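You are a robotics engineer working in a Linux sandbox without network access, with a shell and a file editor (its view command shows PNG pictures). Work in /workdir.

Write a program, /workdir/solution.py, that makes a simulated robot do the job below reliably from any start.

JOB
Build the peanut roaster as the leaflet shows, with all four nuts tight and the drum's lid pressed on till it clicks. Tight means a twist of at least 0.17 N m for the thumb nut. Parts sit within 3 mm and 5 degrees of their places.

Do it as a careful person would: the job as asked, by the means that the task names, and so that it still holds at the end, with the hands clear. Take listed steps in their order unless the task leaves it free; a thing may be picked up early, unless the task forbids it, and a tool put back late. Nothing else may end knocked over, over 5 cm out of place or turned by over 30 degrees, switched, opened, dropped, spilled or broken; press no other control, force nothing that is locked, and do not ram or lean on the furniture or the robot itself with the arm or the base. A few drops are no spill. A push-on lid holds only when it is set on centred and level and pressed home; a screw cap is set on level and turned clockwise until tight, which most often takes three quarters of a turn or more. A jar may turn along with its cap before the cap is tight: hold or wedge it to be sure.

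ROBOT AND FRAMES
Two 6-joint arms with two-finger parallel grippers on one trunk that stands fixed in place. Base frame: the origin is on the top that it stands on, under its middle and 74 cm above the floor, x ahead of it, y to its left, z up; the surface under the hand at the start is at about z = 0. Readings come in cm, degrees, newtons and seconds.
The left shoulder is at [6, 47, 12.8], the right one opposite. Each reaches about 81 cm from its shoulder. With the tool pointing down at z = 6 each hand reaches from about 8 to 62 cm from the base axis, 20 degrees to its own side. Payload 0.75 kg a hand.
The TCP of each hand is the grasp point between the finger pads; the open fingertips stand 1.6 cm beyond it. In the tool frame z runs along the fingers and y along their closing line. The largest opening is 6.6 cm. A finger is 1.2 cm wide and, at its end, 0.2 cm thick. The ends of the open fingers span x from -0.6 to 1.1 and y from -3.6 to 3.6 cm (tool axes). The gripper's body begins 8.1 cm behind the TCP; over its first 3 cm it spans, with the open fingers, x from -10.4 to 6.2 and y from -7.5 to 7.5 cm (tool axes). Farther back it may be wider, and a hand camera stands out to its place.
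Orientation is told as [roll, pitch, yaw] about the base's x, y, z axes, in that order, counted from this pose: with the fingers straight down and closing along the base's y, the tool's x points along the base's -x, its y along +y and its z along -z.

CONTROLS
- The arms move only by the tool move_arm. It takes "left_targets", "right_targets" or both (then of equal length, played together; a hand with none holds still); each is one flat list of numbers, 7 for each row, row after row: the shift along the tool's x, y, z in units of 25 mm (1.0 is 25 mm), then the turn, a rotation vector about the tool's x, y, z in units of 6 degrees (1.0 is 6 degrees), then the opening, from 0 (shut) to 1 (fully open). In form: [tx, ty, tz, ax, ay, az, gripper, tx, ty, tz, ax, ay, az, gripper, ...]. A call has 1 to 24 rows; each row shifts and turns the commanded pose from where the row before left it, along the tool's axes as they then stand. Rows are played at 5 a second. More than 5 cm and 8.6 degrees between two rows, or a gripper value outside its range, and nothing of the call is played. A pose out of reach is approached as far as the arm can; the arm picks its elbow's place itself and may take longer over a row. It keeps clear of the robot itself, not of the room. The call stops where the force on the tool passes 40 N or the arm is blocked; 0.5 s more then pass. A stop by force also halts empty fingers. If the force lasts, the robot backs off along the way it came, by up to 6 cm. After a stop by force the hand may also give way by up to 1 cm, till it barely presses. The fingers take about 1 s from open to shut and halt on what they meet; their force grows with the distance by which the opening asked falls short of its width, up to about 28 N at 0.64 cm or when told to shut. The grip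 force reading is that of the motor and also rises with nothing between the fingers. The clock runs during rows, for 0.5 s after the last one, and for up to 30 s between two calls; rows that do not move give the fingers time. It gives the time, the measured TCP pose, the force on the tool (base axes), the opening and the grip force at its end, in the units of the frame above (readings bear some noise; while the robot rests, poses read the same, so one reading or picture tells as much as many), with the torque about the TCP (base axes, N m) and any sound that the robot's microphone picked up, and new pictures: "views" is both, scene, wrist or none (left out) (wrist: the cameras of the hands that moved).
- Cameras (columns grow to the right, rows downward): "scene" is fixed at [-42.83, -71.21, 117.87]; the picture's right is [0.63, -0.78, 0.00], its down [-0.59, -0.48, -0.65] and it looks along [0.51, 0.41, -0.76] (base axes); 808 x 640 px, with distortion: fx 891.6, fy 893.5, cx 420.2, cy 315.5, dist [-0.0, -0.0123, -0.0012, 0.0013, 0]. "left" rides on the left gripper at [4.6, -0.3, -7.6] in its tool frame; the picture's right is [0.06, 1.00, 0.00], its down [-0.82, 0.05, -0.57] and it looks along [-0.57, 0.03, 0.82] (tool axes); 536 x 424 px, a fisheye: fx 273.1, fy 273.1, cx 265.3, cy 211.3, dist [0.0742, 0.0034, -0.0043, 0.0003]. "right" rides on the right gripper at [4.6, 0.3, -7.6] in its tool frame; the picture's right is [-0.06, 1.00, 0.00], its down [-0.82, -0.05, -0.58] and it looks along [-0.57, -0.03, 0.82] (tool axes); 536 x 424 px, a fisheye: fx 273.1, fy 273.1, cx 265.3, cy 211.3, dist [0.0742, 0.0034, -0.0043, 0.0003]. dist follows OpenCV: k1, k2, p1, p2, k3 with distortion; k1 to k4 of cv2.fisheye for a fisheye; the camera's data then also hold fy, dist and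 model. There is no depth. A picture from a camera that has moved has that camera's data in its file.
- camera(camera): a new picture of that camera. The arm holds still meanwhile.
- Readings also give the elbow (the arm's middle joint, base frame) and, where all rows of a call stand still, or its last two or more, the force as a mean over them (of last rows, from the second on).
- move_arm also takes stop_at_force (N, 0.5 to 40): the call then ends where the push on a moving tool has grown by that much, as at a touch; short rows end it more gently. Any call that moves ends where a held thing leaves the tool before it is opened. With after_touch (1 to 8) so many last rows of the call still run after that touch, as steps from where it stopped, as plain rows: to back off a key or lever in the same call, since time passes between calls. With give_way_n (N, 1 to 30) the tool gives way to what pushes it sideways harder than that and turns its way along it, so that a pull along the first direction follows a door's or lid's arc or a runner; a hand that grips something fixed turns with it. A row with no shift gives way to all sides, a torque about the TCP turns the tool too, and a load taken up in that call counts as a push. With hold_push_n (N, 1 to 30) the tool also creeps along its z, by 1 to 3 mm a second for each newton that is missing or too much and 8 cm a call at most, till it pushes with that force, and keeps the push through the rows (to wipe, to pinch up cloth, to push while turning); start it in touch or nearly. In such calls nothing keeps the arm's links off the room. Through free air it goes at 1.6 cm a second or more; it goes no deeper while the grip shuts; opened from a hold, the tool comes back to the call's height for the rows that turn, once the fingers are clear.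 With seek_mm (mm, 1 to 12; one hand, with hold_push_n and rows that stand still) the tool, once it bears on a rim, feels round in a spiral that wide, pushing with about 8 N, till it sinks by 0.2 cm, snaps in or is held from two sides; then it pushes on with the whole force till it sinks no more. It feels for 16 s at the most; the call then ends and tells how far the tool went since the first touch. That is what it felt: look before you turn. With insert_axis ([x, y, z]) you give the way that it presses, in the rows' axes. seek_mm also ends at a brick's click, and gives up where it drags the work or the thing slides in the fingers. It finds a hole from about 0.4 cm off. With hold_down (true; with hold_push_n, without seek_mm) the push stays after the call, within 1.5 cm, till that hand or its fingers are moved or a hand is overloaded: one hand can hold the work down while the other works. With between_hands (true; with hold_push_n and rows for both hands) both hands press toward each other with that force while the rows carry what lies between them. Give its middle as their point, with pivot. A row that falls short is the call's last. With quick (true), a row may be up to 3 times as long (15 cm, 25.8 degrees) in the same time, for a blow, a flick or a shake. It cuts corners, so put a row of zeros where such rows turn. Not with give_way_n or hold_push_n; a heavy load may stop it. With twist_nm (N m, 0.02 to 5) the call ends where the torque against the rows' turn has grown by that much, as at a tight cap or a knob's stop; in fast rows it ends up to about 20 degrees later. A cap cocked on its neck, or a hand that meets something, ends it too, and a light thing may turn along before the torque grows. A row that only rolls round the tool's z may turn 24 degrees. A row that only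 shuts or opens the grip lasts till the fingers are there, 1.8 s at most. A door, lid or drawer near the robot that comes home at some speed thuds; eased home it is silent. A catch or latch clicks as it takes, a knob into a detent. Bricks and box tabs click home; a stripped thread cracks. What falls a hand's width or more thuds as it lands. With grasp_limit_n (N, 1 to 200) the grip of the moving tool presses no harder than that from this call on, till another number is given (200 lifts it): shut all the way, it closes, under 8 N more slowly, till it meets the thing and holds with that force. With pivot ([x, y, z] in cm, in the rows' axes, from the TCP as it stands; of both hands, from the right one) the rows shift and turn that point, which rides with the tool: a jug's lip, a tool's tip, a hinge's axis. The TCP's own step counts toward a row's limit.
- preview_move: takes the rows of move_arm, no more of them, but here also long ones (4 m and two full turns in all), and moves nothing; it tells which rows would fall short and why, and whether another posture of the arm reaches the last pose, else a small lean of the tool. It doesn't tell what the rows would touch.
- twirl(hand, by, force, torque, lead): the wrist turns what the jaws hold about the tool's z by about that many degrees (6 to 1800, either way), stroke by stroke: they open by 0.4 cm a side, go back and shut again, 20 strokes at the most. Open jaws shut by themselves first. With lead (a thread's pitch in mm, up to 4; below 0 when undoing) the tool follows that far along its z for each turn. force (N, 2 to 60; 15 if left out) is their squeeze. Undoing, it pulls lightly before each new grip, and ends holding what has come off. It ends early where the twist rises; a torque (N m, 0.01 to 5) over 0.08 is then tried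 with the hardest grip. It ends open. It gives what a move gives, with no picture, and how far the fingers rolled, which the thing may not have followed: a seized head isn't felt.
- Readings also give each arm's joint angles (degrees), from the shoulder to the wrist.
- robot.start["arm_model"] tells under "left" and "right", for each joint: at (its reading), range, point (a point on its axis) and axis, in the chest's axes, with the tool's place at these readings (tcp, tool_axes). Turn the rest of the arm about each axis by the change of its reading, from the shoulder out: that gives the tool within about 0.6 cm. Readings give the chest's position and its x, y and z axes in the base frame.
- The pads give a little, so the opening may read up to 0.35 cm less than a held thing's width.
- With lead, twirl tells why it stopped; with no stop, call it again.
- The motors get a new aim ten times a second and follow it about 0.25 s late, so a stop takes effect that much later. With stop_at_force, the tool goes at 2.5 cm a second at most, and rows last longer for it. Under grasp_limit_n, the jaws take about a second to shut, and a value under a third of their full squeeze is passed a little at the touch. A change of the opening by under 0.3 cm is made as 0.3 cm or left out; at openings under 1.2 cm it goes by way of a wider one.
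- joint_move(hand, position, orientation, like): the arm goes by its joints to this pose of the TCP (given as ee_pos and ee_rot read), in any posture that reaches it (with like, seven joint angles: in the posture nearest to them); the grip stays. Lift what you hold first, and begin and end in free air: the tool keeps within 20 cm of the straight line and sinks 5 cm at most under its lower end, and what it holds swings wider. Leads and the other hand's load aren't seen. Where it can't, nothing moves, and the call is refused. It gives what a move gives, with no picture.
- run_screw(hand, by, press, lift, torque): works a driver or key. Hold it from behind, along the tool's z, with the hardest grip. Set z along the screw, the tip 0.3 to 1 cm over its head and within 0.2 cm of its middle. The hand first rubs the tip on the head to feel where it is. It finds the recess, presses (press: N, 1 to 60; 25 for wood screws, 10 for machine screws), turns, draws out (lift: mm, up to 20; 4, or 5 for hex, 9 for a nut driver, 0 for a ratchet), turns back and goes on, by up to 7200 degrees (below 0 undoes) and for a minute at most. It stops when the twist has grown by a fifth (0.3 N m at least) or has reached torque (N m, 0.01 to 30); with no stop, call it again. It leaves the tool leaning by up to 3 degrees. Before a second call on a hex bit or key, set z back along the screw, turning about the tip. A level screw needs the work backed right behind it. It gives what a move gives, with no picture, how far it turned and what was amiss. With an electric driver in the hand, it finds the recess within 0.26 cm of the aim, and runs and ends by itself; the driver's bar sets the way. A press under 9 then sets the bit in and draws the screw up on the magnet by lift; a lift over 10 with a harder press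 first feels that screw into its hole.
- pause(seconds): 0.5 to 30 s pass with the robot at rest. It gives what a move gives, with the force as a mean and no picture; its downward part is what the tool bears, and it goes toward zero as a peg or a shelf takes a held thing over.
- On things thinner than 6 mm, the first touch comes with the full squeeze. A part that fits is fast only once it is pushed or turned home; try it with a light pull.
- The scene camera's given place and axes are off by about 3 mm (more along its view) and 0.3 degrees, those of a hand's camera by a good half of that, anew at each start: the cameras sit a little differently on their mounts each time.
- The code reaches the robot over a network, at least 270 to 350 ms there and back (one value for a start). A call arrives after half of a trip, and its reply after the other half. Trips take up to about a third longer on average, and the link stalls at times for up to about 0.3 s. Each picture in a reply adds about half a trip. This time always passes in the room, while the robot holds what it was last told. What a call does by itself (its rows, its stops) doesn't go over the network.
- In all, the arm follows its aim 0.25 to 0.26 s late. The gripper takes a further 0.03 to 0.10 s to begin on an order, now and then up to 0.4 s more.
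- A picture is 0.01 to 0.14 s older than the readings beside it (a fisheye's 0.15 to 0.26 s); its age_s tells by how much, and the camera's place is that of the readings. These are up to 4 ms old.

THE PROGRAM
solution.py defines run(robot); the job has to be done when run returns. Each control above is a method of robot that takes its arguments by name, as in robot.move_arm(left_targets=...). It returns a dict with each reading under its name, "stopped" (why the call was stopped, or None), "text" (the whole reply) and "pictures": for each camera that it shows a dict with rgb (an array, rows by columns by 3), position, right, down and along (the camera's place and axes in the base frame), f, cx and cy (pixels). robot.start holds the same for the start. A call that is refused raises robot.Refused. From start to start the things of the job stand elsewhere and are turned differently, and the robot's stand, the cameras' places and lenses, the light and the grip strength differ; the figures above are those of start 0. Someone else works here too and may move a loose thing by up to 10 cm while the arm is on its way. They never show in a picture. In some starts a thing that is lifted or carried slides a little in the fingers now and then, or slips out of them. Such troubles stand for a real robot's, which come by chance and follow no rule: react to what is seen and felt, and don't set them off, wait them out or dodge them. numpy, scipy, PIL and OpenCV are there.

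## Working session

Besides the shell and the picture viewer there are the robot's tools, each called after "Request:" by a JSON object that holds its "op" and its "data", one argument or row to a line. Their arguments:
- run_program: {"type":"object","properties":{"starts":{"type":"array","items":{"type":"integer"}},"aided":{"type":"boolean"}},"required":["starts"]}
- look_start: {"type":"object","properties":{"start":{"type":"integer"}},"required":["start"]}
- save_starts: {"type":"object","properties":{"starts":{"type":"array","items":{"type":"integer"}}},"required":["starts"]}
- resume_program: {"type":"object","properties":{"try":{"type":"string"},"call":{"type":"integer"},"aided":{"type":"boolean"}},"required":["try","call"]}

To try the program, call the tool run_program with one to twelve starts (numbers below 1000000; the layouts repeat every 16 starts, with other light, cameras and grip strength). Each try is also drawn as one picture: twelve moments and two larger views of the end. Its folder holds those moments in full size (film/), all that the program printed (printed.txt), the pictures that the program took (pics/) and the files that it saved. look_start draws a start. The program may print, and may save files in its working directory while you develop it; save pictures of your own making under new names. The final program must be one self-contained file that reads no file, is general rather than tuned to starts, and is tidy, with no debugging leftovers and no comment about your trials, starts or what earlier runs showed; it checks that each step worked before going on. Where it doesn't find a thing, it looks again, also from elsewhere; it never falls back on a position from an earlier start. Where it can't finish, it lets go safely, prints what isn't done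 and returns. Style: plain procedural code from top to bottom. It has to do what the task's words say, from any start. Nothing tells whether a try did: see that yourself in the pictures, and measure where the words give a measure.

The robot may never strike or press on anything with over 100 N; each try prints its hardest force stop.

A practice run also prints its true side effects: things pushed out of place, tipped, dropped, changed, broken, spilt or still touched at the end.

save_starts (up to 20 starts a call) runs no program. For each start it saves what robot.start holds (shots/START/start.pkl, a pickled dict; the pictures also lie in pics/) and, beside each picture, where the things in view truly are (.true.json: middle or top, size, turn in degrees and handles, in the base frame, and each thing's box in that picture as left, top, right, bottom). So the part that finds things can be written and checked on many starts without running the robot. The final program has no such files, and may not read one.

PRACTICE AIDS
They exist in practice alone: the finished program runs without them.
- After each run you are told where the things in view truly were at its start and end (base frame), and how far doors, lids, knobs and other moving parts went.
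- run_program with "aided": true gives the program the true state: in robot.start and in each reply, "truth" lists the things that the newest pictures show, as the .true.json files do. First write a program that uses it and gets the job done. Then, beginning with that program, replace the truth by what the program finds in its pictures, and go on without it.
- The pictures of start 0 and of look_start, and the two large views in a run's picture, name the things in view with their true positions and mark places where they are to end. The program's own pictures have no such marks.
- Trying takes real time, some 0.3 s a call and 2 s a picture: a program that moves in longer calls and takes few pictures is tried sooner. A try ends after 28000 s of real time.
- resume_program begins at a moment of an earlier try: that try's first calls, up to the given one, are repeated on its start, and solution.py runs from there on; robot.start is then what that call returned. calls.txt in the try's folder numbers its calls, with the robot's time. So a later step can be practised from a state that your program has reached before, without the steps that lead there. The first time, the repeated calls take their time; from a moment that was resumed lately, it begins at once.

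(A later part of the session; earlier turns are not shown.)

View /workdir/runs/002_start1/pics/000_scene.png

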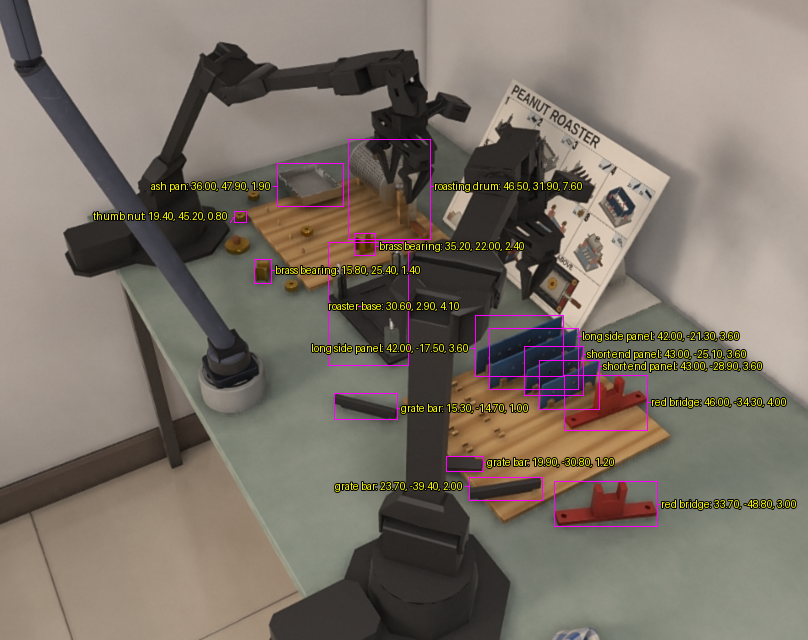

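```bash
cd /workdir; mkdir -p viz; python3 -c "
import pickle, json, numpy as np, cv2
for g in range(4):
    ims=[]
    for i in range(g*4,g*4+4):
        s=pickle.load(open(f'shots/{i}/start.pkl','rb'))
        im=s['pictures']['scene']['rgb'][:,:,::-1].copy()
        cv2.putText(im,str(i),(10,30),0,1,(0,255,255),2)
        ims.append(im)
    cv2.imwrite(f'viz/scenes{g}.png',np.vstack([np.hstack(ims[:2]),np.hstack(ims[2:])]))
for i in range(16):
    s=pickle.load(open(f'shots/{i}/start.pkl','rb'))
    print('---',i,s['pictures']['scene']['position'],s['pictures']['scene']['f'],s['pictures']['left']['f'],s['pictures']['right']['f'],s['left_ee_pos'],s['right_ee_pos'],s['chest position'])
    T={}
    for c in ['scene','left','right']:
        t=json.load(open(f'shots/{i}/pics/000_{c}.true.json'))
        for th in t['things']:
            T[(th['name'],tuple(th['centre']))]=th
    for k in sorted(T): print('  ',k[0],T[k]['centre'],T[k]['yaw'],T[k]['tilt'],T[k]['foot_top_z'])
"
```

```text
--- 0 [-42.83 -71.21 117.87] 891.6 273.1 273.1 [39.51, 46.95, 20.34] [29.16, -38.61, 33.1] [0.01, 0.0, 12.81]
   ash pan [32.7, 45.4, 1.7] 82.0 5 [0.0, 3.4]
   brass bearing [30.6, 13.9, 2.4] -4.0 0 [1.0, 3.8]
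   brass bearing [35.2, 17.0, 2.4] -90.0 0 [1.0, 3.8]
   grate bar [20.4, -35.0, 1.0] -90.0 0 [0.0, 2.0]
   grate bar [23.8, -18.3, 1.0] -152.0 0 [0.0, 2.0]
   grate bar [26.4, -44.2, 2.0] 29.0 0 [1.0, 3.0]
   grate bar [35.3, -18.5, 1.0] -14.0 0 [0.0, 2.0]
   long side panel [42.0, -26.2, 3.6] 0.0 1 [1.0, 6.1]
   long side panel [42.0, -22.4, 3.6] 0.0 1 [1.0, 6.1]
   red bridge [28.5, -55.0, 3.0] 62.0 0 [0.0, 6.0]
   red bridge [43.2, -40.5, 4.0] 106.0 0 [1.0, 7.0]
   roaster base [31.5, -2.0, 4.1] -90.0 0 [0.0, 8.2]
   roasting drum [46.5, 26.9, 7.6] -90.0 0 [1.4, 13.8]
   short end panel [43.0, -33.8, 3.6] 0.0 1 [1.0, 6.1]
   short end panel [43.0, -30.0, 3.6] 0.0 1 [1.0, 6.1]
   thumb nut [25.9, 16.9, 1.8] 33.0 0 [1.0, 2.5]
--- 1 [ -27.6  -102.13   97.02] 891.6 273.1 273.1 [34.57, 6.8, 23.05] [34.99, -22.72, 23.27] [-0.01, -0.01, 12.79]
   ash pan [36.0, 47.9, 1.9] -93.0 7 [0.0, 3.8]
   brass bearing [15.8, 25.4, 1.4] 145.0 0 [0.0, 2.8]
   brass bearing [35.2, 22.0, 2.4] -90.0 0 [1.0, 3.8]
   grate bar [15.3, -14.7, 1.0] -50.0 0 [0.0, 2.0]
   grate bar [19.9, -30.8, 1.2] -41.0 97 [0.0, 2.4]
   grate bar [23.7, -39.4, 2.0] -20.0 0 [1.0, 3.0]
   grate bar [27.4, -14.4, 1.7] 61.0 12 [-0.2, 3.6]
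   long side panel [42.0, -21.3, 3.6] 0.0 1 [1.0, 6.1]
   long side panel [42.0, -17.5, 3.6] 0.0 1 [1.0, 6.1]
   red bridge [33.7, -48.8, 3.0] 66.0 0 [0.0, 6.0]
   red bridge [46.0, -34.3, 4.0] -96.0 0 [1.0, 7.0]
   roaster base [30.6, 2.9, 4.1] -89.0 0 [0.0, 8.2]
   roasting drum [46.5, 31.9, 7.6] -90.0 0 [1.4, 13.8]
   short end panel [43.0, -28.9, 3.6] 0.0 1 [1.0, 6.1]
   short end panel [43.0, -25.1, 3.6] 0.0 1 [1.0, 6.1]
   thumb nut [19.4, 45.2, 0.8] -115.0 0 [0.0, 1.5]
--- 2 [-16.04 -43.85 105.96] 816.2 273.1 273.1 [33.33, 11.39, 26.91] [31.25, -16.29, 23.21] [-0.02, -0.02, 12.79]
   ash pan [35.6, 36.9, 2.0] 96.0 0 [1.0, 3.0]
   brass bearing [35.2, 22.0, 2.4] -90.0 0 [1.0, 3.8]
   brass bearing [42.8, 11.3, 1.4] 33.0 0 [0.0, 2.8]
   grate bar [16.8, -23.9, 1.0] -47.0 0 [0.0, 2.0]
   grate bar [22.2, -11.1, 1.0] -164.0 0 [0.0, 2.0]
   grate bar [33.4, -37.5, 2.0] 97.0 0 [1.0, 3.0]
   grate bar [44.2, -39.0, 2.0] 166.0 0 [1.0, 3.0]
   long side panel [42.0, -21.2, 3.6] 0.0 0 [1.0, 6.1]
   long side panel [42.0, -17.3, 3.6] 0.0 1 [1.0, 6.1]
   red bridge [26.3, -30.5, 4.0] -17.0 0 [1.0, 7.0]
   red bridge [51.6, -47.2, 0.9] 88.0 93 [-0.3, 2.0]
   roaster base [30.8, 3.0, 4.1] -89.0 0 [0.0, 8.2]
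   roasting drum [46.5, 31.9, 7.6] -90.0 0 [1.4, 13.8]
   short end panel [43.0, -28.8, 3.6] 0.0 0 [1.0, 6.1]
   short end panel [43.0, -25.0, 3.6] 0.0 0 [1.0, 6.1]
   thumb nut [32.1, 17.9, 1.8] 63.0 0 [1.0, 2.5]
--- 3 [-18.5   40.7  105.31] 704.0 273.1 273.1 [39.47, 47.14, 20.3] [29.84, -42.59, 31.43] [-0.02, -0.0, 12.8]
   ash pan [28.9, 45.8, 1.7] 118.0 5 [0.0, 3.4]
   brass bearing [19.6, 32.5, 1.9] -89.0 25 [0.0, 3.8]
   brass bearing [35.2, 17.0, 2.4] -90.0 0 [1.0, 3.8]
   grate bar [16.7, -4.8, 1.0] -130.0 0 [0.0, 2.0]
   grate bar [26.1, -16.0, 1.0] 1.0 0 [0.0, 2.0]
   grate bar [26.3, -19.4, 0.4] -178.0 90 [0.0, 0.8]
   grate bar [27.2, -40.2, 2.0] 125.0 0 [1.0, 3.0]
   long side panel [42.0, -26.2, 3.6] 0.0 1 [1.0, 6.1]
   long side panel [42.0, -22.4, 3.6] 0.0 1 [1.0, 6.1]
   red bridge [37.8, -59.7, 3.0] 23.0 0 [0.0, 6.0]
   red bridge [46.3, -42.2, 4.0] 121.0 0 [1.0, 7.0]
   roaster base [30.0, -2.1, 4.1] -89.0 0 [0.0, 8.2]
   roasting drum [46.5, 26.9, 7.6] -90.0 0 [1.4, 13.8]
   short end panel [43.0, -33.8, 3.6] 0.0 1 [1.0, 6.1]
   short end panel [43.0, -30.0, 3.6] 0.0 1 [1.0, 6.1]
   thumb nut [26.0, 11.0, 1.0] 121.0 41 [-0.6, 2.6]
--- 4 [-23.69 -91.15 104.68] 891.6 273.1 273.1 [28.88, 0.14, 23.05] [32.64, -26.07, 27.32] [-0.0, -0.0, 12.8]
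   ash pan [35.2, 38.8, 2.0] -90.0 0 [1.0, 3.0]
   brass bearing [18.9, 37.4, 1.4] 88.0 0 [0.0, 2.8]
   brass bearing [35.2, 22.0, 2.4] -90.0 0 [1.0, 3.8]
   grate bar [18.2, -13.5, 1.0] 6.0 0 [0.0, 2.0]
   grate bar [19.0, -23.6, 1.6] -137.0 12 [-0.2, 3.4]
   grate bar [26.5, -40.2, 2.0] 35.0 0 [1.0, 3.0]
   grate bar [47.9, -47.2, 1.0] 164.0 0 [0.0, 2.0]
   long side panel [42.0, -21.2, 3.6] 0.0 1 [1.0, 6.1]
   long side panel [42.0, -17.4, 3.6] 0.0 1 [1.0, 6.1]
   red bridge [39.7, -33.7, 4.0] -85.0 0 [1.0, 7.0]
   red bridge [48.5, -38.1, 4.0] -94.0 0 [1.0, 7.0]
   roaster base [32.2, 0.3, 4.1] -87.0 0 [0.0, 8.2]
   roasting drum [46.5, 31.9, 7.6] -90.0 0 [1.4, 13.8]
   short end panel [43.0, -28.8, 3.6] 0.0 1 [1.0, 6.1]
   short end panel [43.0, -25.0, 3.6] 0.0 1 [1.0, 6.1]
   thumb nut [34.1, 50.5, 0.8] -9.0 0 [0.0, 1.5]
--- 5 [-15.98 -82.89 119.44] 891.6 273.1 273.1 [28.53, 3.92, 25.95] [34.73, -27.77, 23.31] [0.01, -0.0, 12.8]
   ash pan [35.2, 40.0, 2.0] -92.0 0 [1.0, 3.0]
   brass bearing [23.8, 52.3, 1.4] 72.0 0 [0.0, 2.8]
   brass bearing [34.6, 23.2, 2.4] -92.0 0 [1.0, 3.8]
   grate bar [16.3, -25.0, 1.0] 94.0 0 [0.0, 2.0]
   grate bar [21.7, -36.1, 2.1] -113.0 4 [0.9, 3.2]
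   grate bar [26.4, -12.3, 1.0] 144.0 0 [0.0, 2.0]
   grate bar [49.4, -44.9, 1.0] 17.0 0 [0.0, 2.0]
   long side panel [41.0, -17.9, 3.6] 2.0 1 [1.0, 6.1]
   long side panel [41.1, -21.7, 3.6] 2.0 1 [1.0, 6.1]
   red bridge [32.4, -38.2, 4.0] -177.0 0 [1.0, 7.0]
   red bridge [42.0, -34.7, 4.0] -88.0 0 [1.0, 7.0]
   roaster base [31.5, 4.3, 4.1] -88.0 0 [0.0, 8.2]
   roasting drum [46.2, 32.7, 7.6] -92.0 0 [1.4, 13.8]
   short end panel [42.2, -25.4, 3.6] 2.0 0 [1.0, 6.1]
   short end panel [42.3, -29.2, 3.6] 2.0 0 [1.0, 6.1]
   thumb nut [29.0, 27.1, 1.8] -158.0 0 [1.0, 2.5]
--- 6 [-2.91 49.42 96.95] 609.7 273.1 273.1 [39.56, 46.94, 24.86] [33.4, -34.9, 25.5] [-0.01, 0.01, 12.8]
   ash pan [35.2, 38.8, 2.0] -90.0 0 [1.0, 3.0]
   brass bearing [35.2, 22.0, 2.4] -90.0 0 [1.0, 3.8]
   brass bearing [43.8, 11.8, 1.4] -20.0 0 [0.0, 2.8]
   grate bar [26.7, -29.7, 2.0] 0.0 0 [1.0, 3.0]
   grate bar [26.8, -13.1, 1.3] 141.0 6 [-0.1, 2.7]
   grate bar [30.3, -37.5, 2.0] 83.0 0 [1.0, 3.0]
   grate bar [45.2, -47.3, 1.0] -42.0 0 [0.0, 2.0]
   long side panel [42.0, -21.2, 3.6] 0.0 0 [1.0, 6.1]
   long side panel [42.0, -17.4, 3.6] 0.0 0 [1.0, 6.1]
   red bridge [42.5, -39.9, 4.0] -90.0 0 [1.0, 7.0]
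   red bridge [42.5, -34.3, 4.0] -90.0 0 [1.0, 7.0]
   roaster base [31.5, 3.0, 4.1] -90.0 0 [0.0, 8.2]
   roasting drum [56.7, 36.6, 5.6] 18.0 3 [-1.3, 12.6]
   short end panel [43.0, -28.9, 3.6] 0.0 1 [1.0, 6.1]
   short end panel [43.0, -25.1, 3.6] 0.0 1 [1.0, 6.1]
   thumb nut [16.5, 31.5, 0.8] 176.0 0 [0.0, 1.5]
--- 7 [ -0.49  -0.77 116.41] 669.8 273.1 273.1 [39.49, 46.95, 20.3] [31.49, -27.5, 33.57] [0.02, -0.01, 12.8]
   ash pan [35.2, 38.8, 2.0] -90.0 0 [1.0, 3.0]
   brass bearing [18.8, 37.9, 1.4] 145.0 0 [0.0, 2.8]
   brass bearing [35.2, 22.0, 2.4] -90.0 0 [1.0, 3.8]
   grate bar [17.1, -21.8, 0.4] 98.0 90 [0.0, 0.8]
   grate bar [19.0, -11.8, 1.0] -165.0 0 [0.0, 2.0]
   grate bar [22.4, -37.1, 2.0] 30.0 0 [1.0, 3.0]
   grate bar [23.9, -29.5, 2.0] -12.0 0 [1.0, 3.0]
   long side panel [40.6, -24.4, 3.6] -12.0 1 [1.0, 6.1]
   long side panel [41.4, -20.7, 3.6] -12.0 1 [1.0, 6.1]
   red bridge [40.2, -45.4, 4.0] 103.0 0 [1.0, 7.0]
   red bridge [45.3, -38.3, 4.0] -110.0 0 [1.0, 7.0]
   roaster base [35.1, 1.0, 4.1] -93.0 0 [0.0, 8.2]
   roasting drum [51.7, 40.6, 5.2] 114.0 7 [-2.6, 12.9]
   short end panel [40.0, -32.1, 3.6] -12.0 1 [1.0, 6.1]
   short end panel [40.8, -28.4, 3.6] -12.0 1 [1.0, 6.1]
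   thumb nut [25.8, 21.2, 1.8] 150.0 0 [1.0, 2.5]
--- 8 [-33.13 -60.49  72.06] 786.4 273.1 273.1 [28.66, 2.68, 23.02] [35.84, -31.84, 25.69] [0.01, 0.01, 12.79]
   ash pan [35.2, 38.8, 2.0] -90.0 0 [1.0, 3.0]
   brass bearing [27.2, 50.0, 1.1] 2.0 90 [0.0, 2.2]
   brass bearing [35.2, 22.0, 2.4] -90.0 0 [1.0, 3.8]
   grate bar [16.1, -22.6, 1.0] 82.0 0 [0.0, 2.0]
   grate bar [19.0, -17.9, 0.4] -89.0 90 [0.0, 0.8]
   grate bar [25.9, -28.7, 2.0] -2.0 0 [1.0, 3.0]
   grate bar [30.9, -10.3, 1.0] -2.0 0 [0.0, 2.0]
   long side panel [41.5, -20.7, 3.6] -2.0 0 [1.0, 6.1]
   long side panel [41.6, -16.9, 3.6] -2.0 1 [1.0, 6.1]
   red bridge [24.3, -34.9, 4.0] 104.0 0 [1.0, 7.0]
   red bridge [32.5, -48.6, 3.0] -76.0 0 [0.0, 6.0]
   roaster base [31.5, 3.0, 4.1] -90.0 0 [0.0, 8.2]
   roasting drum [46.5, 31.9, 7.6] -90.0 0 [1.4, 13.8]
   short end panel [42.2, -28.4, 3.6] -2.0 0 [1.0, 6.1]
   short end panel [42.4, -24.6, 3.6] -2.0 0 [1.0, 6.1]
   thumb nut [33.2, 50.1, 0.8] -5.0 0 [0.0, 1.5]
--- 9 [-32.38 -91.08  90.53] 891.6 273.1 273.1 [39.56, 46.93, 24.97] [36.86, -41.3, 25.7] [-0.01, 0.0, 12.78]
   ash pan [33.1, 43.2, 2.0] 78.0 0 [1.0, 3.0]
   brass bearing [35.3, 21.9, 2.4] -89.0 0 [1.0, 3.8]
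   brass bearing [38.7, 17.7, 2.4] -146.0 0 [1.0, 3.8]
   grate bar [17.8, -0.3, 1.0] 75.0 0 [0.0, 2.0]
   grate bar [18.5, -22.0, 1.6] -148.0 11 [-0.2, 3.3]
   grate bar [23.0, -41.2, 2.0] -165.0 0 [1.0, 3.0]
   grate bar [42.1, 6.5, 1.0] -75.0 0 [0.0, 2.0]
   long side panel [41.5, -26.3, 3.6] -9.0 1 [1.0, 6.1]
   long side panel [42.1, -22.6, 3.6] -9.0 1 [1.0, 6.1]
   red bridge [36.9, -45.4, 4.0] 99.0 0 [1.0, 7.0]
   red bridge [39.9, -39.3, 4.0] -99.0 0 [1.0, 7.0]
   roaster base [30.2, 0.3, 4.1] -95.0 0 [0.0, 8.2]
   roasting drum [55.8, 42.9, 4.2] 117.0 55 [-2.9, 11.3]
   short end panel [41.3, -34.0, 3.6] -9.0 1 [1.0, 6.1]
   short end panel [41.9, -30.2, 3.6] -9.0 1 [1.0, 6.1]
   thumb nut [19.5, 46.0, 1.0] 4.0 41 [-0.6, 2.6]
--- 10 [  2.6 -58.1  92.9] 737.8 273.1 273.1 [39.55, 46.96, 25.54] [31.43, -27.51, 26.13] [0.0, 0.01, 12.79]
   ash pan [31.5, 40.6, 2.0] -94.0 0 [1.0, 3.0]
   brass bearing [31.7, 51.5, 1.4] 61.0 0 [0.0, 2.8]
   brass bearing [35.2, 22.0, 2.4] -90.0 0 [1.0, 3.8]
   grate bar [18.5, -6.7, 1.0] -137.0 0 [0.0, 2.0]
   grate bar [19.7, -21.8, 1.7] 142.0 13 [-0.2, 3.6]
   grate bar [39.2, -44.6, 1.7] -79.0 11 [-0.2, 3.7]
   grate bar [45.5, 4.0, 1.0] 127.0 0 [0.0, 2.0]
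   long side panel [42.2, -21.3, 3.6] 0.0 1 [1.0, 6.1]
   long side panel [42.2, -17.5, 3.6] 0.0 1 [1.0, 6.1]
   red bridge [29.2, -42.6, 4.0] -174.0 0 [1.0, 7.0]
   red bridge [58.8, -32.7, 3.0] 128.0 0 [0.0, 6.0]
   roaster base [31.5, 3.0, 4.1] -90.0 0 [0.0, 8.2]
   roasting drum [57.6, 35.7, 5.6] 16.0 3 [-1.3, 12.6]
   short end panel [43.2, -28.9, 3.6] 0.0 1 [1.0, 6.1]
   short end panel [43.2, -25.1, 3.6] 0.0 1 [1.0, 6.1]
   thumb nut [24.2, 28.7, 1.8] -5.0 0 [1.0, 2.5]
--- 11 [  5.15  12.84 114.51] 605.1 273.1 273.1 [28.85, 0.04, 23.32] [36.58, -32.27, 28.24] [-0.01, -0.01, 12.8]
   ash pan [34.7, 45.3, 1.8] 54.0 5 [0.0, 3.6]
   brass bearing [35.4, 17.9, 2.4] -89.0 0 [1.0, 3.8]
   brass bearing [45.5, 5.2, 1.4] 142.0 0 [0.0, 2.8]
   grate bar [16.1, -24.9, 1.0] 143.0 0 [0.0, 2.0]
   grate bar [22.6, -40.8, 2.0] 110.0 0 [1.0, 3.0]
   grate bar [43.5, -6.3, 1.0] -88.0 0 [0.0, 2.0]
   grate bar [52.6, -38.7, 1.7] -152.0 12 [-0.2, 3.6]
   long side panel [42.0, -26.3, 3.6] 0.0 1 [1.0, 6.1]
   long side panel [42.0, -22.5, 3.6] 0.0 1 [1.0, 6.1]
   red bridge [33.0, -39.3, 4.0] -78.0 0 [1.0, 7.0]
   red bridge [36.2, -47.5, 4.0] 56.0 0 [1.0, 7.0]
   roaster base [32.7, -1.0, 4.1] -92.0 0 [0.0, 8.2]
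   roasting drum [58.2, 39.2, 4.2] 87.0 55 [-2.9, 11.3]
   short end panel [43.0, -33.9, 3.6] 0.0 1 [1.0, 6.1]
   short end panel [43.0, -30.1, 3.6] 0.0 1 [1.0, 6.1]
   thumb nut [19.5, 37.0, 1.1] 59.0 90 [-0.5, 2.7]
--- 12 [ -7.1  -46.12  98.55] 792.4 273.1 273.1 [28.8, 0.74, 23.04] [29.75, -29.42, 35.21] [0.01, -0.02, 12.79]
   ash pan [35.2, 38.8, 2.0] -90.0 0 [1.0, 3.0]
   brass bearing [24.7, 35.3, 2.4] -82.0 0 [1.0, 3.8]
   brass bearing [35.2, 22.0, 2.4] -90.0 0 [1.0, 3.8]
   grate bar [17.0, -28.9, 1.5] -43.0 10 [-0.2, 3.2]
   grate bar [17.6, -9.9, 1.0] -141.0 0 [0.0, 2.0]
   grate bar [27.7, -40.4, 2.0] 31.0 0 [1.0, 3.0]
   grate bar [52.2, -35.0, 1.0] 112.0 0 [0.0, 2.0]
   long side panel [40.9, -21.0, 3.6] -1.0 1 [1.0, 6.1]
   long side panel [40.9, -17.2, 3.6] -1.0 1 [1.0, 6.1]
   red bridge [41.2, -34.1, 4.0] -91.0 0 [1.0, 7.0]
   red bridge [47.7, -44.8, 3.0] -89.0 0 [0.0, 6.0]
   roaster base [34.4, -0.5, 4.1] -93.0 0 [0.0, 8.2]
   roasting drum [46.5, 31.9, 7.6] -90.0 0 [1.4, 13.8]
   short end panel [41.8, -28.6, 3.6] -1.0 1 [1.0, 6.1]
   short end panel [41.9, -24.9, 3.6] -1.0 1 [1.0, 6.1]
   thumb nut [22.5, 53.7, 0.8] 135.0 0 [0.0, 1.5]
--- 13 [-33.55 -87.68 105.3 ] 891.6 273.1 273.1 [39.56, 47.04, 25.24] [29.96, -33.93, 25.75] [-0.0, 0.0, 12.78]
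   ash pan [26.4, 53.6, 1.0] -165.0 0 [0.0, 2.0]
   brass bearing [21.7, 37.9, 2.4] -20.0 0 [1.0, 3.8]
   brass bearing [35.2, 22.0, 2.4] -90.0 0 [1.0, 3.8]
   grate bar [16.9, -15.9, 1.0] 120.0 0 [0.0, 2.0]
   grate bar [19.8, -4.4, 1.0] -109.0 0 [0.0, 2.0]
   grate bar [31.0, -44.4, 1.7] 101.0 11 [-0.2, 3.7]
   grate bar [35.8, -34.5, 2.0] 151.0 0 [1.0, 3.0]
   long side panel [42.0, -21.2, 3.6] 0.0 1 [1.0, 6.1]
   long side panel [42.0, -17.4, 3.6] 0.0 1 [1.0, 6.1]
   red bridge [49.0, -35.9, 4.0] -95.0 0 [1.0, 7.0]
   red bridge [49.1, -47.8, 3.0] 78.0 0 [0.0, 6.0]
   roaster base [33.3, -0.1, 4.1] -91.0 0 [0.0, 8.2]
   roasting drum [46.5, 31.9, 7.6] -90.0 0 [1.4, 13.8]
   short end panel [43.0, -28.8, 3.6] 0.0 1 [1.0, 6.1]
   short end panel [43.0, -25.0, 3.6] 0.0 1 [1.0, 6.1]
   thumb nut [15.4, 31.7, 0.8] 62.0 0 [0.0, 1.5]
--- 14 [  5.31 -12.64 119.37] 609.0 273.1 273.1 [39.52, 46.94, 20.32] [28.13, -30.92, 34.62] [0.01, 0.01, 12.81]
   ash pan [34.1, 37.5, 2.0] -93.0 0 [1.0, 3.0]
   brass bearing [33.1, 20.7, 2.4] -93.0 0 [1.0, 3.8]
   brass bearing [49.1, 3.5, 1.4] -85.0 0 [0.0, 2.8]
   grate bar [21.5, -13.6, 1.0] -14.0 0 [0.0, 2.0]
   grate bar [26.7, -22.1, 2.0] 0.0 0 [1.0, 3.0]
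   grate bar [27.0, -37.5, 2.0] 9.0 0 [1.0, 3.0]
   grate bar [45.7, -34.4, 2.0] 163.0 0 [1.0, 3.0]
   long side panel [42.0, -21.3, 3.6] 0.0 1 [1.0, 6.1]
   long side panel [42.0, -17.5, 3.6] 0.0 1 [1.0, 6.1]
   red bridge [42.5, -53.5, 3.0] -105.0 0 [0.0, 6.0]
   red bridge [56.9, -32.8, 3.0] -177.0 0 [0.0, 6.0]
   roaster base [33.7, 1.5, 4.1] -98.0 0 [0.0, 8.2]
   roasting drum [44.9, 29.9, 7.6] -93.0 0 [1.4, 13.8]
   short end panel [43.0, -28.8, 3.6] 0.0 0 [1.0, 6.1]
   short end panel [43.0, -25.0, 3.6] 0.0 0 [1.0, 6.1]
   thumb nut [20.7, 47.9, 0.8] -48.0 0 [0.0, 1.5]
--- 15 [-22.15 -66.21 127.14] 891.6 273.1 273.1 [28.77, 1.65, 23.09] [30.69, -38.78, 31.55] [-0.01, -0.0, 12.81]
   ash pan [35.2, 38.8, 2.0] -90.0 0 [1.0, 3.0]
   brass bearing [22.0, 53.1, 1.4] -42.0 0 [0.0, 2.8]
   brass bearing [35.2, 22.0, 2.4] -90.0 0 [1.0, 3.8]
   grate bar [18.3, -16.1, 1.0] 53.0 0 [0.0, 2.0]
   grate bar [26.3, -24.1, 2.0] 61.0 6 [1.0, 3.1]
   grate bar [36.7, -37.5, 2.0] -176.0 0 [1.0, 3.0]
   grate bar [39.3, -49.0, 1.0] 160.0 0 [0.0, 2.0]
   long side panel [41.8, -16.9, 3.6] 1.0 0 [1.0, 6.1]
   long side panel [41.9, -20.7, 3.6] 1.0 0 [1.0, 6.1]
   red bridge [36.8, -41.7, 4.0] 87.0 0 [1.0, 7.0]
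   red bridge [45.6, -33.7, 4.0] -88.0 0 [1.0, 7.0]
   roaster base [31.7, 0.2, 4.1] -86.0 0 [0.0, 8.2]
   roasting drum [46.5, 31.9, 7.6] -90.0 0 [1.4, 13.8]
   short end panel [43.0, -28.3, 3.6] 1.0 0 [1.0, 6.1]
   short end panel [43.0, -24.5, 3.6] 1.0 0 [1.0, 6.1]
   thumb nut [26.4, 46.6, 1.8] -154.0 0 [1.0, 2.5]
```

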